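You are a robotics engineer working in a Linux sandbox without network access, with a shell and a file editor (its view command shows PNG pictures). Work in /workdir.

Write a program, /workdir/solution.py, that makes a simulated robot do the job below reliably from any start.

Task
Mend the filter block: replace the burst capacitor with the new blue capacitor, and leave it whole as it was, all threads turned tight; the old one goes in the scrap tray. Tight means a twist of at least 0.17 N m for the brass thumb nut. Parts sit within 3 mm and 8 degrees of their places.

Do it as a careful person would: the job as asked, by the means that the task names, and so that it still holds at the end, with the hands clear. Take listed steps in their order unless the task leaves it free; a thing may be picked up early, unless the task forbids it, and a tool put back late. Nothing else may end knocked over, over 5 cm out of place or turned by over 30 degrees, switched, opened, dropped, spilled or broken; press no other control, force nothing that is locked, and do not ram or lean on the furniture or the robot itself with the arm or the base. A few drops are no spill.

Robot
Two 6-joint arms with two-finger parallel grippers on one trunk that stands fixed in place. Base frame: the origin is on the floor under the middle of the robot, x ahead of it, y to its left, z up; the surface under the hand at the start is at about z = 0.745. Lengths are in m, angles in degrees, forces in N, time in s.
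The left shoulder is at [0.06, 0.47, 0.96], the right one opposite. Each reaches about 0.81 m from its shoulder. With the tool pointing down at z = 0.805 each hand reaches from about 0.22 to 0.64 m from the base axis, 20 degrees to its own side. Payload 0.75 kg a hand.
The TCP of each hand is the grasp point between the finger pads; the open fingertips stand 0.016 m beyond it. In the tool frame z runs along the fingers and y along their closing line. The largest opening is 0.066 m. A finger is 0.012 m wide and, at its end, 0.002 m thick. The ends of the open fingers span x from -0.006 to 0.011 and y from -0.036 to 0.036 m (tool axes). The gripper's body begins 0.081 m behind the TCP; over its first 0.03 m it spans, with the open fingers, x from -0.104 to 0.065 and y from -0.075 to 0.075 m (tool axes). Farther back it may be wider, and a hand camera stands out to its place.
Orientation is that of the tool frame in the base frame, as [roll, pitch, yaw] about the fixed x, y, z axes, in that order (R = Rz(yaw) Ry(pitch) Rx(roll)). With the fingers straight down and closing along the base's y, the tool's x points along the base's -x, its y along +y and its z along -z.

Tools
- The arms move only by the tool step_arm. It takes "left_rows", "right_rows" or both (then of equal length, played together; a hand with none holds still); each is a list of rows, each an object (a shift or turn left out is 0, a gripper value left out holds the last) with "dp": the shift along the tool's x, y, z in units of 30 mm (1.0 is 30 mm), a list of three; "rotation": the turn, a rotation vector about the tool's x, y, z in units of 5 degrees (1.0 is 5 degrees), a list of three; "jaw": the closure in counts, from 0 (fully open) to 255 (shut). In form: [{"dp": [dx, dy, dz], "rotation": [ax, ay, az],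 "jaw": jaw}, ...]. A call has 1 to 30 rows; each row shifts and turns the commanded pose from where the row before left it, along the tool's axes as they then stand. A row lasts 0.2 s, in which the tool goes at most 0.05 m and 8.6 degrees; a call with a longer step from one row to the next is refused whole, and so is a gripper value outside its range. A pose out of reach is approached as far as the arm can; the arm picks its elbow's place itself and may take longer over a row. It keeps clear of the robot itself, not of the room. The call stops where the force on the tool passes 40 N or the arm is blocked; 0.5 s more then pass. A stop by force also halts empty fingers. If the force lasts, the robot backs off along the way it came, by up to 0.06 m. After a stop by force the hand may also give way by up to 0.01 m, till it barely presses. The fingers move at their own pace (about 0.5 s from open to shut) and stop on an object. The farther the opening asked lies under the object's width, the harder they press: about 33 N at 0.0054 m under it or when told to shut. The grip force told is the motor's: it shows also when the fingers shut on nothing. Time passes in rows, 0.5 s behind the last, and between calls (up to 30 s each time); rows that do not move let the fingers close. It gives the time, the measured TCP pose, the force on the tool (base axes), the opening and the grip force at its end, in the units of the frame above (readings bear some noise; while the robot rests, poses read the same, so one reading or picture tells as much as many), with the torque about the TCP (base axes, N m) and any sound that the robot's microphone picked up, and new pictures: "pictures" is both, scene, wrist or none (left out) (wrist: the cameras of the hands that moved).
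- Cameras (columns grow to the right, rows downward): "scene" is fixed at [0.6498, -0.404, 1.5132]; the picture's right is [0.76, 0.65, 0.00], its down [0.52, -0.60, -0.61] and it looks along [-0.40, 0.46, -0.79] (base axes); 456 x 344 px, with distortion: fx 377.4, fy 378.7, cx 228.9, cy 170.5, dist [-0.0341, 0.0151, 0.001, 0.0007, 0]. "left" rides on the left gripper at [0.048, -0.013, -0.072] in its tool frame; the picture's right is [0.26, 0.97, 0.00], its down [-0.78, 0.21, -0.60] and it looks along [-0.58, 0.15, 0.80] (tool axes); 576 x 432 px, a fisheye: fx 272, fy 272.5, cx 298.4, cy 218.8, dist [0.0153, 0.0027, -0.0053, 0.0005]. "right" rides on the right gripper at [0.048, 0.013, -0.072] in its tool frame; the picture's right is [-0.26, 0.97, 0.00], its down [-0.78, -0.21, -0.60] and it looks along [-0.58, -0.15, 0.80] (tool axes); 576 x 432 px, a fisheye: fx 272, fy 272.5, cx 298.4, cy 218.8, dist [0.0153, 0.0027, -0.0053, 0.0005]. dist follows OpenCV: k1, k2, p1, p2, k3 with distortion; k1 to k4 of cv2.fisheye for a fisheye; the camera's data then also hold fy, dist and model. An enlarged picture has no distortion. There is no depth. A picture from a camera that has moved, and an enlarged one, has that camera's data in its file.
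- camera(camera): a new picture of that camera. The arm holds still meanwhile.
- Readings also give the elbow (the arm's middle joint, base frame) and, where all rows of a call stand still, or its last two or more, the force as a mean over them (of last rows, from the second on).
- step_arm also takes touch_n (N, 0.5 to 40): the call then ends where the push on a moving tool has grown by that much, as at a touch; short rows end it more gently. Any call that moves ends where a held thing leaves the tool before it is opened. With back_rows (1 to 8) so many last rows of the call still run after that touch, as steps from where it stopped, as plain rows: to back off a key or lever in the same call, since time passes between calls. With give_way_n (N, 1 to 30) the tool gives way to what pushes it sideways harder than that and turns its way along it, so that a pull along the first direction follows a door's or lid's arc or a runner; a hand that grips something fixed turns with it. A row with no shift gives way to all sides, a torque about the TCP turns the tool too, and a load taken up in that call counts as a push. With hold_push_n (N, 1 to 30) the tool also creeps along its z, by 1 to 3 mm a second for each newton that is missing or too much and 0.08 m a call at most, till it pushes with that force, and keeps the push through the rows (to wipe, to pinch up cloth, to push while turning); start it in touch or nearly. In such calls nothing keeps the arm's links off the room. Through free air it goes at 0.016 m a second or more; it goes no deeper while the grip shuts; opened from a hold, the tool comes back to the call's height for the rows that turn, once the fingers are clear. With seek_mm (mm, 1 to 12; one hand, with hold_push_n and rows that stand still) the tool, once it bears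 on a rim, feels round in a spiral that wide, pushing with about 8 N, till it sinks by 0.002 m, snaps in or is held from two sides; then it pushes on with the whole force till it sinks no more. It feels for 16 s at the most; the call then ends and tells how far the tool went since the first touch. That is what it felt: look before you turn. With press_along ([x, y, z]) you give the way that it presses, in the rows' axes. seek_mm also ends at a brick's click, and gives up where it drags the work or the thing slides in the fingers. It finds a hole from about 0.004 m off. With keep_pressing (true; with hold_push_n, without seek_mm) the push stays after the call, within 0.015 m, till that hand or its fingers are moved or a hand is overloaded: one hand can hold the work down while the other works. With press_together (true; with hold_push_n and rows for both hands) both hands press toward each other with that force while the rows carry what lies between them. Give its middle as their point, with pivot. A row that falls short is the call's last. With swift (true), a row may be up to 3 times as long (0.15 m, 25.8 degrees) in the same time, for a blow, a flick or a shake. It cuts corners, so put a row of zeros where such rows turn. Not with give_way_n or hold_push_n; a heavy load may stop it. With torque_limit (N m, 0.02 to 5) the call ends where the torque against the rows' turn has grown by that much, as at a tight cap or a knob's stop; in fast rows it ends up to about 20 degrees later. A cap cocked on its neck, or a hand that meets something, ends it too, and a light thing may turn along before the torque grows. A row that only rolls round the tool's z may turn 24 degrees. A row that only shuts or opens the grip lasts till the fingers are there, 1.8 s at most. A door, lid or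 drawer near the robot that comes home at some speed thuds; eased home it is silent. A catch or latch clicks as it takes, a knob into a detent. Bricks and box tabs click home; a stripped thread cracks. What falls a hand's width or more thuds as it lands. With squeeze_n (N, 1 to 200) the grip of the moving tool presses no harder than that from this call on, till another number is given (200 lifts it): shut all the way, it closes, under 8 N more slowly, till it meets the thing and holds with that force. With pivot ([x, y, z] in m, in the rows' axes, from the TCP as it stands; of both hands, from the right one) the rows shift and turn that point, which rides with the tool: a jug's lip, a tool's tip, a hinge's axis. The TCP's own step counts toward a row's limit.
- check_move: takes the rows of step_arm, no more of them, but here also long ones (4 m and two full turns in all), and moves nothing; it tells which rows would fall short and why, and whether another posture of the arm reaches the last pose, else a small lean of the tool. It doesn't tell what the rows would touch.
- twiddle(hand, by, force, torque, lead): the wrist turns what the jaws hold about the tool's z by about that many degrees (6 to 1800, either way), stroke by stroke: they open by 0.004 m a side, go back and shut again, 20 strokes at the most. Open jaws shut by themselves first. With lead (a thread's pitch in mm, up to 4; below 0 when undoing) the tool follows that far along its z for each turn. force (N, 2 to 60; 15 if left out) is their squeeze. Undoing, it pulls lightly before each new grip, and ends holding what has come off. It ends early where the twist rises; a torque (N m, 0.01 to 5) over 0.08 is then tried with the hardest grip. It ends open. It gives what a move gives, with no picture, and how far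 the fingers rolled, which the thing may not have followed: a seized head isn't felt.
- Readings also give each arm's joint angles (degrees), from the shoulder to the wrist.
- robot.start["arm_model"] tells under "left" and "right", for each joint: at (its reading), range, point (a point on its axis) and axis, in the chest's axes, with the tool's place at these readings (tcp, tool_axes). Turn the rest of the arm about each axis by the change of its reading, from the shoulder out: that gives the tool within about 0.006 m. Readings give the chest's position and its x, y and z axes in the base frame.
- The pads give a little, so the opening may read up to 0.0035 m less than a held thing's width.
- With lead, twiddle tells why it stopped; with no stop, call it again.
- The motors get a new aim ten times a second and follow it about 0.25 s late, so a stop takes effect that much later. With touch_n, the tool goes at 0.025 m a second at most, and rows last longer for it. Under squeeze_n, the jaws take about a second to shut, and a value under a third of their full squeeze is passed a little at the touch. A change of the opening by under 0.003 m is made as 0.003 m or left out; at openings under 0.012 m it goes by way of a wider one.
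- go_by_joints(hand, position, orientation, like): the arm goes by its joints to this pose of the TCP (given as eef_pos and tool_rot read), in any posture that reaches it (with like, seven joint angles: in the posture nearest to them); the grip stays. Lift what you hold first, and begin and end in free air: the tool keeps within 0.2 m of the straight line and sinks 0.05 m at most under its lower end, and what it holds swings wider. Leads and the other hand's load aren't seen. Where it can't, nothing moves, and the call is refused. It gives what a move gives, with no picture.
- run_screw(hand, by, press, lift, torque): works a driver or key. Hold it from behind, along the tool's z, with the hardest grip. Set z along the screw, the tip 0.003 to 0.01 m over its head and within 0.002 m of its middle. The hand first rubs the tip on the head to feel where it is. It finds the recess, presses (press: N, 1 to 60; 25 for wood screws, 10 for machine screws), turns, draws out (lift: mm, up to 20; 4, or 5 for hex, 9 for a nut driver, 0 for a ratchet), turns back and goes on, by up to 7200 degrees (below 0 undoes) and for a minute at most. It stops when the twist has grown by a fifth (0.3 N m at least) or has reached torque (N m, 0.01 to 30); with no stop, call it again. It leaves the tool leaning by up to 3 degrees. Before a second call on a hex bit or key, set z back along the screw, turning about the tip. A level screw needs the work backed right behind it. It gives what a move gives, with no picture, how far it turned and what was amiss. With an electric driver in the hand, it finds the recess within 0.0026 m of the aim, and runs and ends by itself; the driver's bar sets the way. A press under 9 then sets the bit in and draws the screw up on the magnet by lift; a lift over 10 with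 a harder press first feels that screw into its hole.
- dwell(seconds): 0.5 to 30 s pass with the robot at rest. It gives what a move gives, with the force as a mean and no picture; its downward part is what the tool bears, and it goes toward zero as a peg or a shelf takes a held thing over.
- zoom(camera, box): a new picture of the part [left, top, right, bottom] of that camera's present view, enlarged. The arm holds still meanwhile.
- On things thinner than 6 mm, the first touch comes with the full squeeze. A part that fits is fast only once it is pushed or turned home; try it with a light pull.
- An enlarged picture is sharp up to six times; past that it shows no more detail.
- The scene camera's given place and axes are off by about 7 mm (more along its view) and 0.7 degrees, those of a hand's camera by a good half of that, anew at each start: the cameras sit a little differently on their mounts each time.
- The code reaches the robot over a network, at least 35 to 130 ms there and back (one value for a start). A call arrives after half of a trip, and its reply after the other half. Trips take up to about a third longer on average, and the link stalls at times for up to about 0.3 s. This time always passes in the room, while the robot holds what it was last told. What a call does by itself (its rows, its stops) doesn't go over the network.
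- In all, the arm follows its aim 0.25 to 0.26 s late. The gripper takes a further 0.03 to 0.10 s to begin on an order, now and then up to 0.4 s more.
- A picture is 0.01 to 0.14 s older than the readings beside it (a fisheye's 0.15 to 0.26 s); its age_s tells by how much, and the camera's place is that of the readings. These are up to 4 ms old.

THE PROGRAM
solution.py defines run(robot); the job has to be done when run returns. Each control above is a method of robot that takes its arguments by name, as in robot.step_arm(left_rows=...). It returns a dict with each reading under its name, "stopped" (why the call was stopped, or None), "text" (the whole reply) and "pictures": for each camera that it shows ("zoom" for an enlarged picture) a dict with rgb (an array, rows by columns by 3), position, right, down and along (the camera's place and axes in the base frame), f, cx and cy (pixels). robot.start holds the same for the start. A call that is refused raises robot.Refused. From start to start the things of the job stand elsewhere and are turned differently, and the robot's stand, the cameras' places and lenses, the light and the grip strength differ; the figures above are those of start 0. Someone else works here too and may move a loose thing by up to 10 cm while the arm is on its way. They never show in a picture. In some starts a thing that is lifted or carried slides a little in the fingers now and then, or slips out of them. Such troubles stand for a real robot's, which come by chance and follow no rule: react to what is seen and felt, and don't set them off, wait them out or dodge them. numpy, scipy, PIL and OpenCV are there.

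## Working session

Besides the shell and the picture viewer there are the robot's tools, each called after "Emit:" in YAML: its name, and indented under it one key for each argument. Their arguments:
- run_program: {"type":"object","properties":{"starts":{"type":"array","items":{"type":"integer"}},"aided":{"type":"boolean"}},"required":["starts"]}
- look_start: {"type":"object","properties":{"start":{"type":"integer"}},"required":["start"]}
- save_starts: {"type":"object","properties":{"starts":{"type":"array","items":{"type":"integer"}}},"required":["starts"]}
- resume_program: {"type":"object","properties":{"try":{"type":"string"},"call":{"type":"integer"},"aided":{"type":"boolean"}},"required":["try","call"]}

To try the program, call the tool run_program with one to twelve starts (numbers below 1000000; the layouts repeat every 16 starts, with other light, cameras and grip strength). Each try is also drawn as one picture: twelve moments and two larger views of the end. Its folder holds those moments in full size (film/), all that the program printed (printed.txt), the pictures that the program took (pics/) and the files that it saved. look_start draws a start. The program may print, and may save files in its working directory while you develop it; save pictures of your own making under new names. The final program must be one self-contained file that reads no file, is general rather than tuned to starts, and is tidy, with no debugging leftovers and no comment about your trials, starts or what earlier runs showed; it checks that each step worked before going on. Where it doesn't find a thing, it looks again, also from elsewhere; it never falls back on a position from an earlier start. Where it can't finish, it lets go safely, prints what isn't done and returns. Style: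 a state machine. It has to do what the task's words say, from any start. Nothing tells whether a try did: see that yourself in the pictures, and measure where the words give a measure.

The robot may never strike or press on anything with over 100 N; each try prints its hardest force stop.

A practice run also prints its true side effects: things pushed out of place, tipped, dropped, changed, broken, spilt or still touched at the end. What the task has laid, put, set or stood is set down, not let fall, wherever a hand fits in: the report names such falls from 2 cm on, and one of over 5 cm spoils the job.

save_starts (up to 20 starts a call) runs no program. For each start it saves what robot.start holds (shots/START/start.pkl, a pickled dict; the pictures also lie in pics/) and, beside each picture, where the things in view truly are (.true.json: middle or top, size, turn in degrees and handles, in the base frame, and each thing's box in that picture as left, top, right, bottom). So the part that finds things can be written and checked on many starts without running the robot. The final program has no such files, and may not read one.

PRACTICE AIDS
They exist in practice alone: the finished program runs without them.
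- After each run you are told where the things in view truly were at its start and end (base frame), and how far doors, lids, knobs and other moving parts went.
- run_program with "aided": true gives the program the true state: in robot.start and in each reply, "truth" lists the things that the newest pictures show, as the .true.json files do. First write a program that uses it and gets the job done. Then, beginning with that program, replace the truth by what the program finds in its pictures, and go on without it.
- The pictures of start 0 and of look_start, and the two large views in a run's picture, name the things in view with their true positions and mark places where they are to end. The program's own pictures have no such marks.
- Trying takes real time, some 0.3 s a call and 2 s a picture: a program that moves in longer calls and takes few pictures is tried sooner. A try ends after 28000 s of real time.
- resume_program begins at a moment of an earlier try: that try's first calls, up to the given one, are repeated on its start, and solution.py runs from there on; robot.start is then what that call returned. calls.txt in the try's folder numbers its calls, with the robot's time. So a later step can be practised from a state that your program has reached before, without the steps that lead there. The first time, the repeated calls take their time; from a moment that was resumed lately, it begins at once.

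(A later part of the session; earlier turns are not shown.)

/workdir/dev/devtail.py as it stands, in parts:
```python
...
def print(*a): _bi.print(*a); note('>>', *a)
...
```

Emit:
run_program:
  starts: [421,423,425,432,433,434,435,436]
  aided: true

```text
start 421: the program ran to its end; ended at 863 s after 630 calls; force stops 0; side effects: none; picture: runs/061_start421/film.png
truly, at the start (base frame, m): grey filter cover middle [0.375, 0.13, 0.8], turned -90.0 degrees; blue capacitor middle [0.339, 0.267, 0.768], turned 44.0 degrees; brass thumb nut middle [0.375, 0.194, 0.823], turned -90.0 degrees; brass thumb nut middle [0.375, 0.066, 0.823], turned -90.0 degrees; scrap tray top [0.398, -0.095, 0.761], turned -90.0 degrees; spare rectifier valve middle [0.58, 0.46, 0.815], turned -90.0 degrees; scrap tray middle [0.398, -0.095, 0.769], turned -90.0 degrees; spare power valve middle [0.58, 0.52, 0.817], turned -90.0 degrees; spare preamp valve middle [0.585, 0.345, 0.798], turned -90.0 degrees; filter block middle [0.403, 0.13, 0.793], turned -90.0 degrees; valve rack middle [0.565, 0.4, 0.756], turned -90.0 degrees; filter board middle [0.388, 0.13, 0.761], turned -90.0 degrees; speaker plug middle [0.528, -0.07, 0.752], turned -177.0 degrees; valve type knob middle [0.711, 0.42, 0.829], turned to -0.0 degrees (shut -50.0, open 100.0); glass beaker middle [0.63, 0.605, 0.8], turned -90.0 degrees; valve tester switch middle [0.714, 0.5, 0.823], turned to -12.0 degrees (shut -12.0, open 12.0)
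truly, at the end (base frame, m): grey filter cover middle [0.375, 0.13, 0.8], turned -90.0 degrees; brass thumb nut middle [0.375, 0.194, 0.823], turned 142.0 degrees; brass thumb nut middle [0.374, 0.066, 0.823], turned 126.0 degrees; burst capacitor middle [0.373, -0.081, 0.772], turned -150.0 degrees; scrap tray top [0.398, -0.095, 0.761], turned -90.0 degrees; spare rectifier valve middle [0.58, 0.46, 0.815], turned -90.0 degrees; filter block middle [0.403, 0.13, 0.793], turned -90.0 degrees; valve rack middle [0.565, 0.4, 0.756], turned -90.0 degrees; filter board middle [0.388, 0.13, 0.761], turned -90.0 degrees; spare power valve middle [0.58, 0.52, 0.817], turned -90.0 degrees; scrap tray middle [0.398, -0.095, 0.769], turned -90.0 degrees; rectifier retainer middle [0.623, -0.537, 0.857], turned to -0.0 degrees (shut 0.0, open 14.0); speaker lead middle [0.574, -0.215, 0.748]; rectifier valve middle [0.637, -0.547, 0.833], turned -91.0 degrees; fuse cap middle [0.594, -0.65, 0.896], turned -91.0 degrees; left power valve retainer middle [0.622, -0.604, 0.857], turned to -0.0 degrees (shut 0.0, open 14.0)
truly, parts that move: valve type knob turns from -50 (shut) to 100 (open) degrees: -0 at the start, -0 to -0 on the way, -0 at the end; valve tester switch turns from -12 (shut) to 12 (open) degrees: -12 at the start, -12 to -12 on the way, -12 at the end; test button slides from 0 (shut) to 2 (open) mm: -0 at the start, -0 to -0 on the way, -0 at the end; bench outlet switch turns from -12 (shut) to 12 (open) degrees: -12 at the start, -12 to -12 on the way, -12 at the end; rectifier retainer turns from 0 (shut) to 14 (open) degrees: -0 at the start, -0 to -0 on the way, -0 at the end; amplifier power switch turns from -18 (shut) to 18 (open) degrees: -18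 at the start, -18 to -18 on the way, -18 at the end; left power valve retainer turns from 0 (shut) to 14 (open) degrees: -0 at the start, -0 to -0 on the way, -0 at the end

start 423: the program ran to its end; ended at 1125 s after 769 calls; force stops 0; side effects: none; picture: runs/061_start423/film.png
truly, at the start (base frame, m): grey filter cover middle [0.375, -0.02, 0.8], turned -90.0 degrees; blue capacitor middle [0.356, 0.11, 0.768], turned 76.0 degrees; brass thumb nut middle [0.375, 0.044, 0.823], turned -90.0 degrees; brass thumb nut middle [0.375, -0.084, 0.823], turned -90.0 degrees; scrap tray top [0.398, -0.245, 0.761], turned -90.0 degrees; scrap tray middle [0.398, -0.245, 0.769], turned -90.0 degrees; filter block middle [0.403, -0.02, 0.793], turned -90.0 degrees; filter board middle [0.388, -0.02, 0.761], turned -90.0 degrees; speaker plug middle [0.528, -0.22, 0.752], turned -177.0 degrees; dummy load middle [0.607, -0.14, 0.781], turned -90.0 degrees; speaker lead middle [0.574, -0.365, 0.748]; amplifier plug middle [0.705, -0.028, 0.793], turned -90.0 degrees; amplifier cord middle [0.661, -0.378, 0.768]; bench outlet switch middle [0.709, 0.05, 0.784], turned to -12.0 degrees (shut -12.0, open 12.0); spare preamp valve middle [0.585, 0.195, 0.798], turned -90.0 degrees
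truly, at the end (base frame, m): grey filter cover middle [0.375, -0.02, 0.8], turned -91.0 degrees; brass thumb nut middle [0.375, 0.043, 0.823], turned 110.0 degrees; brass thumb nut middle [0.374, -0.085, 0.823], turned 156.0 degrees; burst capacitor middle [0.42, -0.264, 0.772], turned -60.0 degrees; scrap tray top [0.398, -0.245, 0.761], turned -90.0 degrees; scrap tray middle [0.398, -0.245, 0.769], turned -90.0 degrees; spare rectifier valve middle [0.58, 0.31, 0.815], turned -90.0 degrees; speaker plug middle [0.528, -0.22, 0.752], turned -177.0 degrees; speaker lead middle [0.574, -0.365, 0.748]; glass fuse middle [0.537, 0.21, 0.779], turned -90.0 degrees; valve rack middle [0.565, 0.25, 0.756], turned -90.0 degrees; blackened fuse middle [0.537, 0.165, 0.779], turned -90.0 degrees; spare preamp valve middle [0.585, 0.195, 0.798], turned -90.0 degrees; amplifier cord middle [0.661, -0.378, 0.768]; filter block middle [0.402, -0.021, 0.793], turned -90.0 degrees; filter board middle [0.388, -0.02, 0.761], turned -90.0 degrees
truly, parts that move: bench outlet switch turns from -12 (shut) to 12 (open) degrees: -12 at the start, -12 to -12 on the way, -12 at the end; test button slides from 0 (shut) to 2 (open) mm: -0 at the start, -0 to -0 on the way, -0 at the end; valve type knob turns from -50 (shut) to 100 (open) degrees: -0 at the start, -0 to -0 on the way, -0 at the end
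seat_cover: the cover does not go into its place
seat_nut: the left hand was stopped: stopped in row 3 (left hand): the held thing left the tool; the commanded pose is now the measured one

start 425: the program ran to its end; ended at 1009 s after 709 calls; force stops 0; side effects: none; picture: runs/061_start425/film.png
truly, at the start (base frame, m): grey filter cover middle [0.425, 0.18, 0.8], turned -90.0 degrees; blue capacitor middle [0.344, 0.121, 0.768], turned -176.0 degrees; brass thumb nut middle [0.425, 0.244, 0.823], turned -90.0 degrees; brass thumb nut middle [0.425, 0.116, 0.823], turned -90.0 degrees; scrap tray top [0.448, -0.045, 0.761], turned -90.0 degrees; scrap tray middle [0.448, -0.045, 0.769], turned -90.0 degrees; filter block middle [0.453, 0.18, 0.793], turned -90.0 degrees; filter board middle [0.438, 0.18, 0.761], turned -90.0 degrees; speaker plug middle [0.578, -0.02, 0.752], turned -177.0 degrees; spare preamp valve middle [0.635, 0.395, 0.798], turned -90.0 degrees
truly, at the end (base frame, m): grey filter cover middle [0.424, 0.18, 0.8], turned -90.0 degrees; brass thumb nut middle [0.424, 0.245, 0.823], turned 111.0 degrees; brass thumb nut middle [0.424, 0.117, 0.823], turned 157.0 degrees; burst capacitor middle [0.423, -0.032, 0.772], turned -151.0 degrees; scrap tray top [0.448, -0.045, 0.761], turned -90.0 degrees; filter block middle [0.452, 0.181, 0.793], turned -90.0 degrees; filter board middle [0.438, 0.18, 0.761], turned -90.0 degrees; blackened fuse middle [0.587, 0.365, 0.779], turned -90.0 degrees; spare preamp valve middle [0.635, 0.395, 0.798], turned -90.0 degrees; spare rectifier valve middle [0.63, 0.51, 0.815], turned -90.0 degrees; valve rack middle [0.615, 0.45, 0.756], turned -90.0 degrees; spare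 power valve middle [0.63, 0.57, 0.817], turned -90.0 degrees; rectifier retainer middle [0.673, -0.488, 0.857], turned to -0.0 degrees (shut 0.0, open 14.0); fuse cap middle [0.644, -0.6, 0.896], turned -91.0 degrees; scrap tray middle [0.448, -0.045, 0.769], turned -90.0 degrees; rectifier valve middle [0.687, -0.497, 0.833], turned -91.0 degrees
truly, parts that move: test button slides from 0 (shut) to 2 (open) mm: -0 at the start, -0 to -0 on the way, -0 at the end; valve type knob turns from -50 (shut) to 100 (open) degrees: -0 at the start, -0 to -0 on the way, -0 at the end; bench outlet switch turns from -12 (shut) to 12 (open) degrees: -12 at the start, -12 to -12 on the way, -12 at the end; rectifier retainer turns from 0 (shut) to 14 (open) degrees: -0 at the start, -0 to -0 on the way, -0 at the end; left power valve retainer turns from 0 (shut) to 14 (open) degrees: -0 at the start, -0 to -0 on the way, -0 at the end
put_aside: the left nut is not in the fingers
put_aside: the left hand was stopped: stopped in row 4 (left hand): the held thing left the tool; the commanded pose is now the measured one

start 432: the program ran to its end; ended at 908 s after 658 calls; force stops 0; side effects: none; picture: runs/061_start432/film.png
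truly, at the start (base frame, m): grey filter cover middle [0.375, 0.03, 0.8], turned -90.0 degrees; blue capacitor middle [0.472, 0.245, 0.768], turned 171.0 degrees; brass thumb nut middle [0.375, 0.094, 0.823], turned -90.0 degrees; brass thumb nut middle [0.375, -0.034, 0.823], turned -90.0 degrees; scrap tray top [0.398, -0.195, 0.761], turned -90.0 degrees; scrap tray middle [0.398, -0.195, 0.769], turned -90.0 degrees; filter block middle [0.403, 0.03, 0.793], turned -90.0 degrees; blackened fuse middle [0.537, 0.215, 0.779], turned -90.0 degrees; glass fuse middle [0.537, 0.26, 0.779], turned -90.0 degrees; filter board middle [0.388, 0.03, 0.761], turned -90.0 degrees; spare preamp valve middle [0.585, 0.245, 0.798], turned -90.0 degrees; spare rectifier valve middle [0.58, 0.36, 0.815], turned -90.0 degrees; valve rack middle [0.565, 0.3, 0.756], turned -90.0 degrees; speaker plug middle [0.528, -0.17, 0.752], turned -177.0 degrees; spare power valve middle [0.58, 0.42, 0.817], turned -90.0 degrees; dummy load middle [0.608, -0.09, 0.781], turned -90.0 degrees
truly, at the end (base frame, m): grey filter cover middle [0.375, 0.03, 0.8], turned -90.0 degrees; brass thumb nut middle [0.375, 0.094, 0.823], turned 111.0 degrees; brass thumb nut middle [0.374, -0.034, 0.823], turned 160.0 degrees; burst capacitor middle [0.416, -0.207, 0.772], turned -59.0 degrees; scrap tray top [0.398, -0.195, 0.761], turned -90.0 degrees; scrap tray middle [0.398, -0.195, 0.769], turned -90.0 degrees; spare rectifier valve middle [0.58, 0.36, 0.815], turned -90.0 degrees; glass fuse middle [0.537, 0.26, 0.779], turned -90.0 degrees; blackened fuse middle [0.537, 0.215, 0.779], turned -90.0 degrees; valve rack middle [0.565, 0.3, 0.756], turned -90.0 degrees; speaker lead middle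 [0.574, -0.315, 0.748]; spare preamp valve middle [0.585, 0.245, 0.798], turned -90.0 degrees; speaker plug middle [0.528, -0.17, 0.752], turned -177.0 degrees; filter block middle [0.403, 0.03, 0.793], turned -90.0 degrees; filter board middle [0.388, 0.03, 0.761], turned -90.0 degrees; amplifier cord middle [0.661, -0.328, 0.768]
truly, parts that move: test button slides from 0 (shut) to 2 (open) mm: -0 at the start, -0 to -0 on the way, -0 at the end; valve type knob turns from -50 (shut) to 100 (open) degrees: -0 at the start, -0 to -0 on the way, -0 at the end; bench outlet switch turns from -12 (shut) to 12 (open) degrees: -12 at the start, -12 to -12 on the way, -12 at the end; valve tester switch turns from -12 (shut) to 12 (open) degrees: -12 at the start, -12 to -12 on the way, -12 at the end

start 433: the program ran to its end; ended at 878 s after 602 calls; force stops 0; side effects: none; picture: runs/061_start433/film.png
truly, at the start (base frame, m): grey filter cover middle [0.475, 0.13, 0.8], turned -90.0 degrees; blue capacitor middle [0.514, 0.366, 0.768], turned -54.0 degrees; brass thumb nut middle [0.475, 0.194, 0.823], turned -90.0 degrees; brass thumb nut middle [0.475, 0.066, 0.823], turned -90.0 degrees; scrap tray top [0.498, -0.095, 0.761], turned -90.0 degrees; scrap tray middle [0.498, -0.095, 0.769], turned -90.0 degrees; filter block middle [0.503, 0.13, 0.793], turned -90.0 degrees; filter board middle [0.488, 0.13, 0.761], turned -90.0 degrees; speaker plug middle [0.628, -0.07, 0.752], turned -177.0 degrees; spare preamp valve middle [0.685, 0.345, 0.798], turned -90.0 degrees; spare rectifier valve middle [0.68, 0.46, 0.815], turned -90.0 degrees; dummy load middle [0.708, 0.01, 0.781], turned -90.0 degrees; valve rack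 middle [0.665, 0.4, 0.756], turned -90.0 degrees; speaker lead middle [0.674, -0.215, 0.748]; spare power valve middle [0.68, 0.52, 0.817], turned -90.0 degrees
truly, at the end (base frame, m): grey filter cover middle [0.474, 0.13, 0.8], turned -90.0 degrees; brass thumb nut middle [0.475, 0.195, 0.823], turned 157.0 degrees; brass thumb nut middle [0.474, 0.067, 0.823], turned 149.0 degrees; burst capacitor middle [0.479, -0.087, 0.772], turned -151.0 degrees; scrap tray top [0.498, -0.095, 0.761], turned -90.0 degrees; filter block middle [0.502, 0.131, 0.793], turned -90.0 degrees; filter board middle [0.488, 0.13, 0.761], turned -90.0 degrees; glass fuse middle [0.637, 0.36, 0.779], turned -90.0 degrees; blackened fuse middle [0.637, 0.315, 0.779], turned -90.0 degrees; scrap tray middle [0.498, -0.095, 0.769], turned -90.0 degrees; spare rectifier valve middle [0.68, 0.46, 0.815], turned -90.0 degrees; valve rack middle [0.665, 0.4, 0.756], turned -90.0 degrees; spare preamp valve middle [0.685, 0.345, 0.798], turned -90.0 degrees; spare power valve middle [0.68, 0.52, 0.817], turned -90.0 degrees
truly, parts that move: test button slides from 0 (shut) to 2 (open) mm: -0 at the start, -0 to -0 on the way, -0 at the end; valve type knob turns from -50 (shut) to 100 (open) degrees: -0 at the start, -0 to -0 on the way, -0 at the end; bench outlet switch turns from -12 (shut) to 12 (open) degrees: -12 at the start, -12 to -12 on the way, -12 at the end; valve tester switch turns from -12 (shut) to 12 (open) degrees: -12 at the start, -12 to -12 on the way, -12 at the end

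start 434: the program ran to its end; ended at 947 s after 665 calls; force stops 0; side effects: none; picture: runs/061_start434/film.png
truly, at the start (base frame, m): grey filter cover middle [0.375, 0.03, 0.8], turned -90.0 degrees; blue capacitor middle [0.387, 0.226, 0.768], turned -55.0 degrees; brass thumb nut middle [0.375, 0.094, 0.823], turned -90.0 degrees; brass thumb nut middle [0.375, -0.034, 0.823], turned -90.0 degrees; scrap tray top [0.398, -0.195, 0.761], turned -90.0 degrees; filter block middle [0.403, 0.03, 0.793], turned -90.0 degrees; scrap tray middle [0.398, -0.195, 0.769], turned -90.0 degrees; filter board middle [0.388, 0.03, 0.761], turned -90.0 degrees; speaker plug middle [0.528, -0.17, 0.752], turned -177.0 degrees; dummy load middle [0.608, -0.09, 0.781], turned -90.0 degrees; spare preamp valve middle [0.585, 0.245, 0.798], turned -90.0 degrees; spare rectifier valve middle [0.58, 0.36, 0.815], turned -90.0 degrees; valve rack middle [0.565, 0.3, 0.756], turned -90.0 degrees; spare power valve middle [0.58, 0.42, 0.817], turned -90.0 degrees; speaker lead middle [0.574, -0.315, 0.748]; amplifier plug middle [0.705, 0.022, 0.793], turned -90.0 degrees
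truly, at the end (base frame, m): grey filter cover middle [0.374, 0.029, 0.8], turned -90.0 degrees; brass thumb nut middle [0.375, 0.094, 0.823], turned 126.0 degrees; brass thumb nut middle [0.374, -0.034, 0.823], turned 157.0 degrees; burst capacitor middle [0.418, -0.209, 0.772], turned -60.0 degrees; scrap tray top [0.398, -0.195, 0.761], turned -90.0 degrees; scrap tray middle [0.398, -0.195, 0.769], turned -90.0 degrees; spare power valve middle [0.58, 0.42, 0.817], turned -90.0 degrees; spare rectifier valve middle [0.58, 0.36, 0.815], turned -90.0 degrees; glass fuse middle [0.537, 0.26, 0.779], turned -90.0 degrees; valve rack middle [0.565, 0.3, 0.756], turned -90.0 degrees; speaker lead middle [0.574, -0.315, 0.748]; spare preamp valve middle [0.585, 0.245, 0.798], turned -90.0 degrees; speaker plug middle [0.528, -0.17, 0.752], turned -177.0 degrees; glass beaker middle [0.63, 0.505, 0.8], turned -90.0 degrees; amplifier cord middle [0.661, -0.328, 0.768]; filter block middle [0.402, 0.03, 0.793], turned -90.0 degrees
truly, parts that move: test button slides from 0 (shut) to 2 (open) mm: -0 at the start, -0 to -0 on the way, -0 at the end; valve type knob turns from -50 (shut) to 100 (open) degrees: -0 at the start, -0 to -0 on the way, -0 at the end; bench outlet switch turns from -12 (shut) to 12 (open) degrees: -12 at the start, -12 to -12 on the way, -12 at the end; rectifier retainer turns from 0 (shut) to 14 (open) degrees: -0 at the start, -0 to -0 on the way, -0 at the end

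start 435: the program ran to its end; ended at 1034 s after 725 calls; force stops 0; side effects: none; picture: runs/061_start435/film.png
truly, at the start (base frame, m): grey filter cover middle [0.425, 0.08, 0.8], turned -90.0 degrees; blue capacitor middle [0.344, 0.152, 0.768], turned -86.0 degrees; brass thumb nut middle [0.425, 0.144, 0.823], turned -90.0 degrees; brass thumb nut middle [0.425, 0.016, 0.823], turned -90.0 degrees; scrap tray top [0.448, -0.145, 0.761], turned -90.0 degrees; scrap tray middle [0.448, -0.145, 0.769], turned -90.0 degrees; filter block middle [0.453, 0.08, 0.793], turned -90.0 degrees; filter board middle [0.438, 0.08, 0.761], turned -90.0 degrees; speaker plug middle [0.578, -0.12, 0.752], turned -177.0 degrees; blackened fuse middle [0.587, 0.265, 0.779], turned -90.0 degrees; glass fuse middle [0.587, 0.31, 0.779], turned -90.0 degrees; spare preamp valve middle [0.635, 0.295, 0.798], turned -90.0 degrees; dummy load middle [0.658, -0.04, 0.781], turned -90.0 degrees; spare rectifier valve middle [0.63, 0.41, 0.815], turned -90.0 degrees; valve rack middle [0.615, 0.35, 0.756], turned -90.0 degrees; speaker lead middle [0.624, -0.265, 0.748]
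truly, at the end (base frame, m): grey filter cover middle [0.425, 0.081, 0.8], turned -90.0 degrees; brass thumb nut middle [0.425, 0.145, 0.823], turned 158.0 degrees; brass thumb nut middle [0.425, 0.017, 0.823], turned 112.0 degrees; burst capacitor middle [0.43, -0.137, 0.772], turned -149.0 degrees; scrap tray top [0.448, -0.145, 0.761], turned -90.0 degrees; glass fuse middle [0.587, 0.31, 0.779], turned -90.0 degrees; blackened fuse middle [0.587, 0.265, 0.779], turned -90.0 degrees; scrap tray middle [0.448, -0.145, 0.769], turned -90.0 degrees; filter block middle [0.453, 0.081, 0.793], turned -90.0 degrees; filter board middle [0.438, 0.08, 0.761], turned -90.0 degrees; valve rack middle [0.615, 0.35, 0.756], turned -90.0 degrees; spare preamp valve middle [0.635, 0.295, 0.798], turned -90.0 degrees; speaker lead middle [0.624, -0.265, 0.748]
truly, parts that move: test button slides from 0 (shut) to 2 (open) mm: -0 at the start, -0 to -0 on the way, -0 at the end; valve type knob turns from -50 (shut) to 100 (open) degrees: -0 at the start, -0 to -0 on the way, -0 at the end; bench outlet switch turns from -12 (shut) to 12 (open) degrees: -12 at the start, -12 to -12 on the way, -12 at the end

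start 436: the program ran to its end; ended at 932 s after 669 calls; force stops 0; side effects: none; picture: runs/061_start436/film.png
truly, at the start (base frame, m): grey filter cover middle [0.425, -0.02, 0.8], turned -90.0 degrees; blue capacitor middle [0.411, 0.216, 0.768], turned 60.0 degrees; brass thumb nut middle [0.425, 0.044, 0.823], turned -90.0 degrees; brass thumb nut middle [0.425, -0.084, 0.823], turned -90.0 degrees; scrap tray top [0.448, -0.245, 0.761], turned -90.0 degrees; scrap tray middle [0.448, -0.245, 0.769], turned -90.0 degrees; filter block middle [0.453, -0.02, 0.793], turned -90.0 degrees; filter board middle [0.438, -0.02, 0.761], turned -90.0 degrees; spare preamp valve middle [0.635, 0.195, 0.798], turned -90.0 degrees; speaker plug middle [0.578, -0.22, 0.752], turned -177.0 degrees; spare rectifier valve middle [0.63, 0.31, 0.815], turned -90.0 degrees; valve rack middle [0.615, 0.25, 0.756], turned -90.0 degrees; dummy load middle [0.657, -0.14, 0.781], turned -90.0 degrees
truly, at the end (base frame, m): grey filter cover middle [0.425, -0.02, 0.8], turned -90.0 degrees; brass thumb nut middle [0.425, 0.043, 0.823], turned 111.0 degrees; brass thumb nut middle [0.424, -0.085, 0.823], turned 155.0 degrees; burst capacitor middle [0.468, -0.232, 0.772], turned -61.0 degrees; scrap tray top [0.448, -0.246, 0.761], turned -90.0 degrees; scrap tray middle [0.448, -0.246, 0.769], turned -90.0 degrees; spare power valve middle [0.63, 0.37, 0.817], turned -90.0 degrees; spare rectifier valve middle [0.63, 0.31, 0.815], turned -90.0 degrees; speaker plug middle [0.578, -0.22, 0.752], turned -177.0 degrees; glass fuse middle [0.587, 0.21, 0.779], turned -90.0 degrees; speaker lead middle [0.624, -0.365, 0.748]; valve rack middle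 [0.615, 0.25, 0.756], turned -90.0 degrees; blackened fuse middle [0.587, 0.165, 0.779], turned -90.0 degrees; spare preamp valve middle [0.635, 0.195, 0.798], turned -90.0 degrees; filter block middle [0.453, -0.021, 0.793], turned -90.0 degrees; filter board middle [0.438, -0.021, 0.761], turned -90.0 degrees
truly, parts that move: test button slides from 0 (shut) to 2 (open) mm: -0 at the start, -0 to -0 on the way, -0 at the end; valve type knob turns from -50 (shut) to 100 (open) degrees: -0 at the start, -0 to -0 on the way, -0 at the end; bench outlet switch turns from -12 (shut) to 12 (open) degrees: -12 at the start, -12 to -12 on the way, -12 at the end
```

```bash
cd /workdir; python3 - <<'E'
import glob,re
for d in sorted(glob.glob('/workdir/runs/061_start*')):
    T=open(d+'/trace.txt').read().split('\n')
    for l in T:
        if l.startswith('NOPROBE') or 'Traceback' in l: print(d[-4:], l)
        if l.startswith('PROBE'):
            r=eval(l[l.index('['):]); y0=float(l.split()[3])
            print(d[-3:], l.split()[1][0], l.split()[4],l.split()[5], ' '.join(f"{'?' if y is None else int((y0-y+180)%360-180)}:{int(round(100*t))}" for j,t,y in r))
E
python3 dev/t60.py 061 | cut -d' ' -f1-7
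```

```text
421 r z20.2-20.0 gap22 -35:-6 -18:11 -16:15 -13:18 -11:17 -9:23 -7:30 -4:36
421 r z16.3-16.4 gap22 -29:-10 -19:11 -16:14 -13:12 -10:19 -9:24 -7:19 -5:31 -4:36
421 r z19.8-20.0 gap22 -28:-6 -18:13 -15:14 -12:16 -10:18 -8:21 -6:26 -4:34 -2:37
421 l z20.4-20.3 gap22 -28:-9 -19:11 -16:12 -13:16 -11:17 -9:17 -7:23 -5:27 -3:32 -1:35
421 l z16.1-16.1 gap22 -28:-10 -18:7 -15:8 -12:13 -9:13 -6:12 -3:10 0:12
421 l z20.9-21.1 gap22 -25:-7 -19:6 -16:10 -13:14 -11:19 -8:19 -6:24 -4:30 -2:35
423 r z21.0-21.3 gap22 -31:-9 -18:10 -16:12 -13:16 -11:18 -9:20 -7:27 -4:30 -2:38
423 r z16.3-16.2 gap22 -29:-7 -19:9 -15:12 -12:10 -10:14 -7:13 -3:13 0:13
423 r z20.1-19.9 gap22 -26:-8 -18:10 -16:9 -13:17 -11:17 -9:20 -7:28 -4:33 -2:37
423 l z20.5-20.4 gap22 -30:-9 -21:7 -17:9 -15:12 -12:16 -10:23 -8:23 -5:29 -4:36
423 l z16.8-16.9 gap22 -28:-4 -18:12 -16:13 -13:15 -10:20 -9:24 -6:29 -4:34 -3:36
423 l z19.3-19.6 gap22 -26:-6 -18:14 -15:14 -13:16 -10:20 -9:23 -7:25 -5:30 -3:33 -2:38
425 r z21.5-21.1 gap22 -29:-6 -19:12 -16:14 -13:13 -11:20 -8:23 -6:28 -4:34 -2:38
425 r z16.8-16.8 gap22 -24:-10 -18:9 -15:14 -13:14 -11:16 -10:22 -8:21 -6:26 -5:29 -3:35
425 r z20.6-20.6 gap22 -26:-6 -18:10 -15:11 -12:17 -10:21 -8:22 -6:26 -4:29 -3:37
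425 l z18.9-18.6 gap22 -25:-6 -18:13 -16:15 -14:14 -12:18 -10:21 -8:22 -7:27 -5:28 -3:34 -2:36
425 l z16.3-16.4 gap22 -27:-7 -18:8 -15:10 -12:7 -9:12 -6:12 -3:12 0:11
425 l z19.9-20.1 gap22 -37:-7 -19:10 -16:10 -14:14 -12:15 -10:21 -8:24 -7:27 -5:28 -4:28 -3:34 -3:35
432 r z19.6-19.5 gap23 -31:-7 -18:12 -16:13 -13:15 -12:14 -10:18 -8:19 -7:24 -5:30 -4:33 -2:32 0:38
432 r z16.5-17.1 gap16 -25:-11 -22:12
432 r z20.2-20.2 gap22 -36:-4 -18:11 -15:10 -12:16 -9:18 -6:25 -6:24 -5:20 -5:17 -5:14 -5:0 -5:2 -5:10
432 l z19.3-19.1 gap22 -30:-8 -21:9 -17:11 -16:12 -13:14 -11:17 -8:19 -7:26 -5:27 -3:32 -1:38
432 l z15.9-16.0 gap22 -24:-7 -18:11 -15:12 -12:10 -10:16 -8:24 -6:19 -4:29 -3:31 -1:35
432 l z19.9-20.0 gap22 -25:-7 -18:10 -15:13 -12:16 -9:17 -7:19 -5:25 -3:29 -1:35
433 r z18.7-18.9 gap22 -25:-8 -18:11 -16:13 -13:15 -11:19 -9:19 -7:24 -5:31 -3:31 -2:35
433 r z16.6-16.9 gap16 -29:-11 -22:9
433 r z20.7-20.6 gap22 -37:-11 -18:14 -15:14 -12:17 -9:17 -7:24 -7:21 -7:19 -7:11 -7:12 -7:5 -7:-13 -7:14
433 l z19.4-19.8 gap16 -26:-11 -23:6
433 l z16.7-16.4 gap19 -26:-8 -18:11 -15:15 -12:20 -9:25 -7:30 -5:26 -5:14 -5:-2 -6:4
433 l z19.1-19.4 gap22 -29:-10 -18:13 -15:12 -12:21 -10:21 -8:24 -6:29 -4:27 -3:36
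434 r z19.5-19.7 gap20 -36:-9 -18:13 -15:14 -12:14 -9:20 -9:20 -7:17 -7:-7 -7:0
434 r z16.3-16.2 gap22 -23:-11 -19:11 -16:12 -13:16 -10:18 -7:21 -4:26 -2:32 0:34
434 r z20.2-20.0 gap22 -23:-8 -19:11 -15:13 -13:15 -10:17 -8:24 -5:23 -3:26 -1:34
434 l z20.3-20.2 gap22 -34:-6 -18:13 -15:12 -12:13 -10:16 -8:19 -6:23 -4:26 -2:27 -1:38
434 l z15.8-15.8 gap22 -27:-8 -18:10 -15:9 -12:10 -9:12 -6:10 -4:12 0:17
434 l z20.7-20.9 gap22 -27:-6 -17:10 -14:12 -11:11 -9:17 -7:21 -5:28 -3:29 -1:38
435 r z20.2-20.1 gap22 -30:-7 -20:12 -17:13 -15:14 -12:18 -10:17 -8:22 -6:30 -4:30 -2:35
435 r z16.3-16.1 gap22 -24:-6 -18:10 -16:12 -13:14 -12:17 -9:21 -8:24 -6:26 -5:23 -2:14 1:15
435 r z19.9-19.7 gap22 -38:-3 -18:10 -16:14 -13:17 -11:18 -8:19 -6:27 -4:31 -2:39
435 l z19.9-19.9 gap22 -29:-6 -18:12 -16:-2 -16:5 -16:5 -16:9 -14:13 -11:14 -9:13 -7:20 -5:22 -3:24 -1:32
435 l z16.5-16.6 gap22 -28:-8 -18:7 -15:10 -13:12 -9:17 -7:20 -4:27 -2:28 0:35
435 l z18.0-17.8 gap22 -36:-5 -18:8 -15:12 -12:15 -10:15 -8:16 -7:20 -5:21 -4:24 -2:29 -1:34
436 r z21.1-21.1 gap0 0:-1 0:5
436 r z15.9-16.1 gap22 -28:-7 -17:9 -14:11 -11:12 -8:11 -5:15 -2:14 1:18
436 r z21.1-21.5 gap22 -23:-9 -19:11 -16:8 -14:12 -12:16 -10:21 -8:25 -7:24 -5:34 -3:32 -2:37
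436 l z20.7-20.6 gap22 -32:-7 -19:9 -17:9 -15:10 -12:12 -10:19 -8:23 -5:25 -3:31 0:34
436 l z16.2-16.1 gap22 -23:-10 -19:9 -15:10 -13:15 -12:14 -9:18 -7:20 -5:24 -3:29 -2:31 0:37
436 l z19.7-19.9 gap22 -23:-10 -18:9 -15:11 -13:13 -10:17 -8:21 -6:23 -4:26 -2:33 0:32
421 l 174.0 140.0 diff 34 [313]
421 r 143.0 124.0 diff 19 [276]
423 l 143.0 108.0 diff 35 [288]
423 r 173.0 154.0 diff 19 [300]
425 l 126.0 108.0 diff 18 [266]
425 r 173.0 154.0 diff 19 [301]
432 l 143.0 110.0 diff 33 [292]
432 r 173.0 155.0 diff 18 [304]
433 l 173.0 154.0 diff 19 [264]
433 r 173.0 142.0 diff 31 [310]
434 l 143.0 125.0 diff 18 [272]
434 r 172.0 156.0 diff 16 [297]
435 l 173.0 157.0 diff 16 [298]
435 r 143.0 110.0 diff 33 [320,
436 l 143.0 111.0 diff 32 [288]
436 r 173.0 153.0 diff 20 [298]
```

```bash
cd /workdir; cp -r src dev/src_v9; sed -n 1,30p src/10_geometry.py; cat src/50_bench.py
```

```text
"""Replace the burst capacitor of the filter block and close the block again.

Lengths are in mm and angles in degrees, and places are counted from the middle of the closed
cover's top, with x toward the choke.  The motor readings are too coarse for the job, so every fine
move is steered by fitting edge models of the parts to the pictures of the hand cameras.

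The job is a state machine (class Job, at the end):

    find_the_block -> get_ready -> (undo_nut -> put_aside) for each nut -> put_aside the cover
    -> inspect -> scrap_old -> check_tray -> seat_new -> seat_cover
    -> (seat_nut -> tighten_nut) for each nut -> finish

A state whose check fails leads to recover, and after too many tries to give_up.
"""
import itertools
import math
from collections import Counter
from contextlib import suppress

import cv2
import numpy as np
from scipy.ndimage import gaussian_filter1d, map_coordinates
from scipy.spatial.transform import Rotation

inv = np.linalg.inv
norm = np.linalg.norm
SAME = np.eye(4)
X, Y, UP = np.eye(3)


# ---------------------------------------------------------------- finding and handling parts

SAFE_Z = 52.0                   # the TCP travels at this height, or higher with the cover
AREA = (-200, 170, -380, 380)   # where loose parts are looked for
VIEWS = [downward((x, y, 130)) for x in (-30, 70) for y in (0, -115, 115, -230, 230)]
STRAIN = 60.0                   # about that of a finger that grazes something
SLIDES = ((0, 0), (6, 0), (-6, 0), (12, 0), (0, 15), (0, -15), (18, 0))     # how a held part may slide and tilt


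class Bench:
    """What is known of the things on the board, and the ways of handling them."""

    def __init__(self, robot):
        self.link = Link(robot)
        self.arms = [Arm(self.link, 'left'), Arm(self.link, 'right')]
        self.nuts = [Nut('left nut', shift(y=STUD_Y)), Nut('right nut', shift(y=-STUD_Y))]
        self.cover = Cover('cover', SAME)
        self.fitted = [Capacitor('capacitor', None, shift(0, y, SLOT_Z)) for y in SLOTS]
        self.new = Capacitor('new capacitor', 'blue')
        self.tray = Tray('scrap tray')
        self.parts = [*self.nuts, self.cover, *self.fitted, self.new, self.tray]
        self.bearable = STRAIN              # the strain that a plan may have; more when there is no other way
        self.bad_spots = []                 # where the fingers or a part met something unseen

    def solids(self, but=None):
        return [solid.moved(part.place) for part in self.parts if part is not but and part.pose is not None
                for solid in part.solids]

    def load(self, arm):
        return next((part for part in self.parts if part.arm is arm), None)

    # seeing

    def landmarks(self):
        """The model of the block, with the capacitors that are known to be in its clips."""
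        solids, cover = self.solids() + STUDS, self.cover.pose if self.cover.seated else None
        fitted = [(part.pose, self.model(part, part.pose)) for part in (*self.fitted, self.new)
                  if part.seated and part.colour == 'blue' and cover is None]

        def edges(eye):
            found = block_edges(eye, solids, cover)
            for at, model in fitted:
                more = model(apply(inv(at), eye))
                found = found + more[(abs(more.points[:, 0]) < 13) | (more.points[:, 2] > 6)].moved(at)
            return found
        return edges

    def model(self, part, at):
        """The edges of a part at about this pose, less those behind other parts."""
        solids = [solid.moved(inv(at)) for solid in self.solids(part)]
        return lambda eye: part.edges(eye).unhidden(eye, solids)

    def look(self, arm, needed=False):
        """Take a picture and, if the block is in it, put the arm's readings right by it."""
        picture, known = arm.picture(), bool(arm.sightings)
        for slack in [(4, 4, 3, 0.6, 0.6, 1)] * known + [(15, 15, 10, 4, 4, 4)] * (needed or not known):
            fit = search(picture, self.landmarks(), SAME, slack, 2.5 * slack[0], pivot=picture.tool[:3, 3])
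            picture.spread = fit.spread[:3].max() if fit.share > 0.6 else math.inf
            if picture.spread < 4:
                arm.correct(picture, fit.pose)
                return picture
        if needed:
            raise Trouble(f'the {arm.name} camera cannot make out the block')
        return picture

    def resting(self, part, at):
        """The level pose in which a part would lie at this place."""
        solids = [*GROUND, *FIXTURES, *([CLIPS, *self.solids(part)] if part.small else [])]
        height = max(solid.top_at(at[:3, 3]) for solid in solids if solid not in STUDS)
        return shift(*at[:2, 3], height + part.rest) @ spin(heading(at))

    def lose(self, part):
        """Note that a part has to be looked for, near its last place."""
        part.lay(self.resting(part, part.place))
        part.lost = True

    def mark_known(self, part, picture):
        """Mark the known things in a picture that have a colour of this part."""
        others = [other.showy() for other in self.parts if other is not part and not other.lost
                  and {patch[0] for patch in other.patches} & {patch[0] for patch in part.patches}]
        picture.paint('known', [CHOKE.corners(), *others], 1)

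    def places(self, part, picture):
        """Level poses in which a part may be lying, the likeliest first."""
        if part.pose is not None:
            yield self.resting(part, part.pose)
        self.mark_known(part, picture)
        heights = [surface + part.rest + part.patch_z for surface in (BOARD_Z, PLATE_Z, TABLE_Z, 0.0, -20.0)]
        spots = [(score - (0 if part.pose is None else distance(at, part.pose) / 1000), at @ shift(z=-part.patch_z))
                 for height in heights for score, at in likely_poses(picture, part.patches, AREA, height, part.yaws)
                 if score > 0.1]
        for _, at in sorted(spots, key=lambda spot: -spot[0]):
            if abs(self.resting(part, at)[2, 3] - at[2, 3]) < 7:
                yield from (at @ spin(twist) for twist in part.twists)

    def recognise(self, part, picture):
        """Note where a part that lies about is, if it is in the picture that was just taken."""
        best, found, tried = 0.58, None, []
        for at in self.places(part, picture):
            fit = search(picture, self.model(part, at), at, (6, 6, min(1 + picture.spread, 4), *part.play), 8)
            if fit.share > best:
                best, found = fit.share, fit.pose
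            if distance(at, picture.tool) < 150 and all(distance(at, other) > 15 for other in tried):
                tried.append(at)
            if best > 0.78 or part.tumbled:
                break
        if best <= 0.78 and part.tumbles and (found is None or part.lost or part.tumbled):
            if any(self.examine(part, picture.arm, at) for at in tried[:4]):
                return True
        if found is not None:
            part.lay(found)
        return found is not None

    def examine(self, part, arm, at):
        """Look closely for a part that may have tumbled near this level pose."""
        picture = arm.close_up(at @ shift(*part.middle), part.size + 22)
        self.mark_known(part, picture)
        best, found = 0.5, None
        for tumble in [inv(at) @ part.pose, *part.tumbles] if part.tumbled else part.tumbles:
            model = self.model(part, at @ tumble)
            fit = search(picture, lambda eye: model(apply(inv(tumble), eye)).moved(tumble), at,
                         (10, 10, 10, *part.sway), 18, pivot=apply(tumble, part.middle))
            seen = fit.pose @ tumble
            mistaken = part in self.nuts and colours(picture, 'known', apply(seen, [part.middle]))[0] > 0
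            if fit.share > best and part.looks_right(picture, seen) and not mistaken:
                best, found = fit.share, seen
            if best > 0.8:
                break
        if found is not None:
            part.lay(found)
            part.tumbled = lean(found) > 6 or abs(self.resting(part, found)[2, 3] - found[2, 3]) > 4
        return found is not None

    def nearest(self, tool):
        return min(self.arms, key=lambda arm: arm.span(tool))

    def survey(self, view):
        """A picture by the hand that is nearest to a pose, from there."""
        arm = self.nearest(view)
        self.travel(arm, arm.eased(view), OPEN if self.load(arm) is None else None)
        return self.look(arm)

    def find(self, part):
        """Look for a part from one place after another, the likeliest first; gives the picture with it."""
        near = SAME if part.pose is None else part.pose
        for view in sorted(VIEWS, key=lambda view: distance(view @ shift(-10), near)):
            if self.nearest(view).span(view) < EASY_SPAN + 80:
                picture = self.survey(view)
                if self.recognise(part, picture):
                    return picture
        raise Trouble(f'the {part.name} is nowhere to be seen')

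    def regard(self, part):
        """See how a part sits in the fingers; False if it cannot be made out."""
        arm, held, pinch = part.arm, part.held, np.array(part.pinch[1])
        self.check_grip(part)
        edges = part.edges(apply(inv(held), arm.mount[:3, 3]))
        picture = arm.picture(apply(part.place, edges.points[norm(edges.points, axis=1) < 45] * 1.2))
        best, found = 0.37, None
        for slide, tilt in SLIDES:
            guess = picture.tool @ shift(*pinch + slide * UP) @ spin(tilt, Y) @ shift(*-pinch)
            fit = search(picture, lambda eye: part.edges(apply(inv(held), eye)).moved(held), guess,
                         (4, 0.7, 3, 1, 5, 1), 6, 0.65, pivot=pinch, reaches=(30, 18, 10, 6, 6))
            if fit.share > best + 0.05:
                best, found = fit.share, fit.pose
            if best > 0.75:
                break
        if found is not None:
            part.held = inv(picture.tool) @ found @ held
        return found is not None

    # choosing

    def obstacles(self, part):
        return [*FIXTURES, *self.solids(part), *self.bad_spots]

    def strain(self, arm, tool, part, solids):
        """How awkward a tool pose is; infinite if it cannot be had."""
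        if tool[2, 2] > -math.cos(math.radians(MAX_LEAN)) or norm((apply(tool, arm.wrist) - arm.chest)[:2]) < TRUNK:
            return math.inf
        span, (bend, roll) = max(arm.span(tool), arm.span(shift(z=part.lift) @ tool)), np.abs(arm.wrist_joints(tool))
        if span > MAX_SPAN or roll > MAX_ROLL or not 25 < bend < 115:
            return math.inf
        finger = FINGER_POINTS + [0, part.opening / 2, 0]
        points, body = apply(tool, np.vstack([finger, finger * [1, -1, 1], BODY_POINTS])), -len(BODY_POINTS)
        gaps = np.min([solid.clearance(points) for solid in (*GROUND, *solids)], axis=0)
        room = min(gaps[:body].min(), gaps[body:].min() - 8, CLUTTER.clearance(points[body:]).min() - 8,
                   BODY.moved(tool).clearance([(0, y, STUD_TOP) for y in (-STUD_Y, STUD_Y)]).min() - 8)
        return lean(tool) / 4 + max(0.0, span - 580) / 4 + roll / 100 + max(0.0, 4 - room) ** 3

    def best_goal(self, arm, part, held, goals):
        """The least strain with which a part, held so, gets to one of the goals, and that goal."""
        solids, best = self.obstacles(part), (math.inf, None)
        for goal in sorted(goals, key=lambda goal: lean(goal @ inv(held))):
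            tool = goal @ inv(held)
            if lean(tool) / 4 >= best[0]:
                break
            best = min(best, (self.strain(arm, tool, part, solids), goal), key=lambda pair: pair[0])
        return best

    def plan(self, part, goals):
        """The arm and the tool pose with which to take a part to one of the goals, with its pose in
        the tool; None if no arm can."""
        solids, grips = self.obstacles(part), part.grips()
        off_middle = [norm(apply(grip, part.pinch[1]) - part.pinch[0]) for grip in grips]
        options = [(self.strain(arm, at @ grip, part, solids) + off_middle[k] / 2 + off, arm, at, k)
                   for arm in self.arms for at, off in part.ways_up() for k, grip in enumerate(grips)]
        least, best, onward = self.bearable, None, {}
        for strain, arm, at, k in sorted(options, key=lambda option: option[0]):
            if strain >= least:
                break
            if (arm, k) not in onward:
                onward[arm, k] = self.best_goal(arm, part, inv(grips[k]), goals)[0]
            if strain + onward[arm, k] < least:
                least, best = strain + onward[arm, k], (arm, at @ grips[k], inv(grips[k]))
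        return best

    def free_spots(self, part, arms, kept=()):
        """Goals at the best free place on the board that these arms can reach."""
        solids, body = [*self.obstacles(part), *kept], part.solids[0]
        foot = np.vstack([*level_grid(-1, 1, -1, 1, 0, 0.25)]) * body.high + body.low[2] * UP + 4 * UP
        places = np.vstack([*level_grid(*BOARD, BOARD_Z + part.rest, 5)])
        costs = norm(places[:, :2] - part.place[:2, 3], axis=1) / 40
        for arm in arms:
            spans = norm(places + (0, 0, 215) - arm.points[1] - arm.error[:3], axis=1)
            costs = costs + np.maximum(spans - 565, 0) / 3
        options = []
        for yaw in (0, 90, -90):
            points = places[:, None] + apply(spin(yaw), foot)
            room = np.min([solid.clearance(points).min(1) for solid in solids], axis=0)
            margin = np.minimum(points[..., :2] - BOARD[::2], BOARD[1::2] - points[..., :2]).min((1, 2))
            total = costs + abs(yaw) / 90 + sum((np.maximum(wanted - had, 0) / unit) ** 2 for had, wanted, unit in
                                                ((room, 36, 9), (room, 14, 2), (margin, 12, 7)))
            total[(room < 8) | (margin < part.margin)] = math.inf
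            options.append((total.min(), shift(*places[total.argmin()]) @ spin(yaw)))
        cost, spot = min(options, key=lambda option: option[0])
        return part.ways_down(spot) if cost < 45 else []

    # moving

    def travel(self, arm, target, jaw=None):
        """Take a hand to a pose, over everything on the board and with the other hand out of the way."""
        for other in self.arms:
            if other is not arm and distance(other.pose, other.home) > 40:
                self.cross(other, other.home)
        self.cross(arm, target, jaw)

    def cross(self, arm, target, jaw=None):
        load = self.load(arm)
        height, step = SAFE_Z + 12 * (load is self.cover), 30.0 if load is None else 18.0
        arm.recall(target)
        way = difference(target, arm.pose)
        if norm(way[:2]) > 12 or norm(way[3:]) > 15:
            for end in (arm.pose, target):
                if end[2, 3] < height - 5:
                    arm.go(arm.eased(shift(z=height - end[2, 3]) @ end), step)
        arm.go(arm.eased(target, MAX_SPAN), step, jaw=jaw, rest=2)
        if load is not None:
            self.check_grip(load)

    def check_grip(self, part):
        if part.arm.gap < part.width - 6:
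            self.lose(part)
            raise Trouble(f'the {part.name} is not in the fingers')

    def pick(self, part, goals):
        """Take hold of a part and lift it, so that it can go to one of the goals; False if no arm can."""
        for _ in range(5):
            if part.lost:
                self.find(part)
            plan = self.plan(part, goals)
            if plan is None:
                return False
            arm, tool, held = plan
            tool = self.close_in(arm, part, inv(part.pose) @ tool)
            if tool is not None:
                break
        else:
            raise Trouble(f'the {part.name} does not stay in sight')
        self.enclose(arm, part, tool, 20)
        off = (inv(arm.pose) @ tool)[:3, 3]
        self.take(arm, part, FULL_GRIP)
        part.arm, part.held, self.bearable = arm, shift(off[0], 0, off[2]) @ held, STRAIN
        self.lift(part)
        return True

    def close_in(self, arm, part, grip):
        """Bring the open fingers just over a part.  Gives the tool pose for the grip, or None if the
        part is not quite where it was thought."""
        expected = part.pose
        for height in (48, 24):
            self.travel(arm, arm.eased(part.pose @ grip @ shift(z=-height), MAX_SPAN), part.opening)
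            picture = self.look(arm, part.seated)
            if not part.seated and not self.recognise(part, picture):
                self.lose(part)
                return None
            miss = difference(part.pose, expected)
            if norm(miss[:3]) > 9 or norm(miss[3:]) > 10:
                return None
        return part.pose @ grip

    def enclose(self, arm, part, tool, height):
        """Bring the open fingers round a part, from this height along their own direction."""
        arm.settle(tool @ shift(z=-height), 1.1, 4.0, 3)
        for _ in range(3):
            if (inv(arm.pose) @ tool)[2, 3] < 1.5:
                break
            arm.move(tool, 3, touch_n=8, rest=1)
        if (inv(arm.pose) @ tool)[2, 3] > 4:
            if not part.seated:
                self.bad_spots += [Solid((0, y - 2, TIP), (8, y + 2, TIP + 8), frame=arm.pose)
                                   for y in (-arm.gap / 2, arm.gap / 2)]
            raise Trouble(f'the fingers met something beside the {part.name}')
        arm.settle(tool, 1.6, 2.2, 4)

    def take(self, arm, part, force):
        if not part.width - 3 < arm.grip(0, force) < part.width + 4:
            if part in self.nuts or not part.seated:
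                self.lose(part)
            raise Trouble(f'the fingers did not close on the {part.name}')

    def lift(self, part):
        arm, start = part.arm, part.arm.pose[2, 3]
        for _ in range(3):
            left = start + part.lift - arm.pose[2, 3]
            if left < 3 or arm.rise(left + 4, 2.5):
                break
        if arm.pose[2, 3] < start + part.lift / 2:
            arm.slacken(1)
            part.arm = None
            raise Trouble(f'the {part.name} does not come away')
        part.seated = False
        self.check_grip(part)

    def hold(self, part, goals):
        """Get a part into a hand that can take it to one of the goals; gives the best of them."""
        for _ in range(5):
            if part.arm is not None or self.pick(part, goals):
                goal = self.best_goal(part.arm, part, part.held, goals)[1]
                if goal is not None:
                    return goal
            if not any(self.lay_down(part, arms) for arms in (self.arms, self.arms[:1], self.arms[1:])):
                break
        self.bad_spots.clear()
        self.bearable = min(4 * self.bearable, 16 * STRAIN)
        if part.arm is None and not part.seated:
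            self.lose(part)
        raise Trouble(f'neither hand can take the {part.name} where it has to go')

    def lay_down(self, part, arms):
        """Lay a part on a free place that these arms can reach; False if that cannot be done."""
        spots = self.free_spots(part, arms)
        if part.arm is None and not self.pick(part, spots):
            return False
        goal = self.best_goal(part.arm, part, part.held, spots)[1]
        if goal is not None:
            self.set_down(part, goal)
        return goal is not None

    def release(self, part):
        arm = part.arm
        arm.grip(part.opening)
        part.lay(part.place)
        arm.go(arm.eased(arm.pose @ shift(z=-24), MAX_SPAN), 6)

    def set_down(self, part, goal):
        """Lower a part till it touches at about the height of its goal, and let go."""
        arm = part.arm

        def tool(height=0.0):
            return arm.eased(shift(z=height) @ goal @ inv(part.held), MAX_SPAN)

        self.travel(arm, tool(26))
        self.look(arm)
        self.regard(part)
        arm.settle(tool(14), 3.0, 6.0, 2)
        for force in (4, 7):
            stopped = arm.sink(arm.pose[2, 3] - tool()[2, 3] + 20, touch_n=force)
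            self.check_grip(part)
            if stopped and arm.pose[2, 3] - tool()[2, 3] < 7 + lean(tool()) / 6 + 4 * part.balked:
                self.release(part)
                return part.lay(self.resting(part, part.pose))
            self.regard(part)
        part.balked += 1
        self.bad_spots += [solid.moved(goal) for solid in part.solids]
        raise Trouble(f'the {part.name} did not come to rest where it should')

    def line_up(self, part, goal, height, within):
        """Bring a held part to this height over its goal."""
        arm, above = part.arm, shift(z=height) @ goal
        self.travel(arm, arm.eased(shift(z=14) @ above @ inv(part.held), MAX_SPAN))
        for _ in range(3):
            self.look(arm)
            if not self.regard(part):
                raise Trouble(f'the {part.name} cannot be made out in the fingers')
            miss = difference(above, part.place)
            if norm(miss[:2]) < 1.3 * within and abs(miss[2]) < 3 and norm(miss[3:]) < 2:
                return
            arm.settle(above @ inv(part.held), within)

    def insert(self, part, goals, height, catch, seek):
        """Lower a part from this height over one of the goals till it is past what it may catch on,
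        catch above the goal, feeling for the way where it does.  Gives that goal."""
        goal = self.hold(part, goals)
        arm = part.arm
        for _ in range(3):
            self.line_up(part, goal, height, 0.8)
            arm.sink(height + 16, 1.5, touch_n=4)
            for width in (None, seek):
                if part.place[2, 3] - goal[2, 3] > catch:
                    arm.press(5, width)
            self.check_grip(part)
            if self.regard(part) and part.place[2, 3] - goal[2, 3] <= catch:
                return goal
            arm.rise(goal[2, 3] + height + 4 - part.place[2, 3], 4)
        raise Trouble(f'the {part.name} does not go into its place')
```

```bash
cd /workdir; python3 dev/sum.py 061 | grep -v "^   seek\|^   F" | cut -c1-200
```

```text
061_start421 t=863  gr0 un8 pa50 un59 pa100 pa109 i132 so135 ct155 sn159 sc192 sn223 tn250 sn304 tn332 f386 f628
061_start423 t=1125  gr0 un8 pa54 un62 pa110 pa120 i144 so147 ct169 sn172 sc200 r265 sc276 sn319 r336 sn341 tn372 sn439 tn473 f525 f767
   !! t=502 seat_cover: the cover does not go into its place
   !! t=615 seat_nut: the left hand was stopped: stopped in row 3 (left hand): the held thing left the tool; the commanded pose is now the measured one
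061_start425 t=1008  gr0 un11 pa49 r52 un58 pa71 un80 pa124 pa133 r149 pa151 i177 so180 ct202 sn206 sc238 sn273 tn303 sn357 tn384 f445 f707
   lost:capacitor 
   !! t=117 put_aside: the left nut is not in the fingers
   STOP@149 SND@149:thud 
   !! t=307 put_aside: the left hand was stopped: stopped in row 4 (left hand): the held thing left the tool; the commanded pose is now the measured one
061_start432 t=908  gr0 un9 pa49 un58 pa102 pa111 i133 so136 ct159 sn162 sc198 sn231 tn258 sn319 tn347 f400 f656
061_start433 t=878  gr0 un9 pa49 un58 pa105 pa114 i137 so140 ct160 sn164 sc189 sn216 tn237 sn286 tn317 f377 f599
061_start434 t=947  gr0 un9 pa51 un60 pa102 pa111 i134 so137 ct160 sn163 sc218 sn247 tn274 sn327 tn357 f417 f663
061_start435 t=1034  gr0 un8 pa47 un56 pa100 pa109 i130 so133 ct154 sn158 sc190 sn231 tn272 sn326 tn371 f450 f723
061_start436 t=932  gr0 un8 pa53 un62 pa100 pa109 i131 so134 ct158 sn161 sc194 sn226 tn249 sn317 tn344 f415 f666
```

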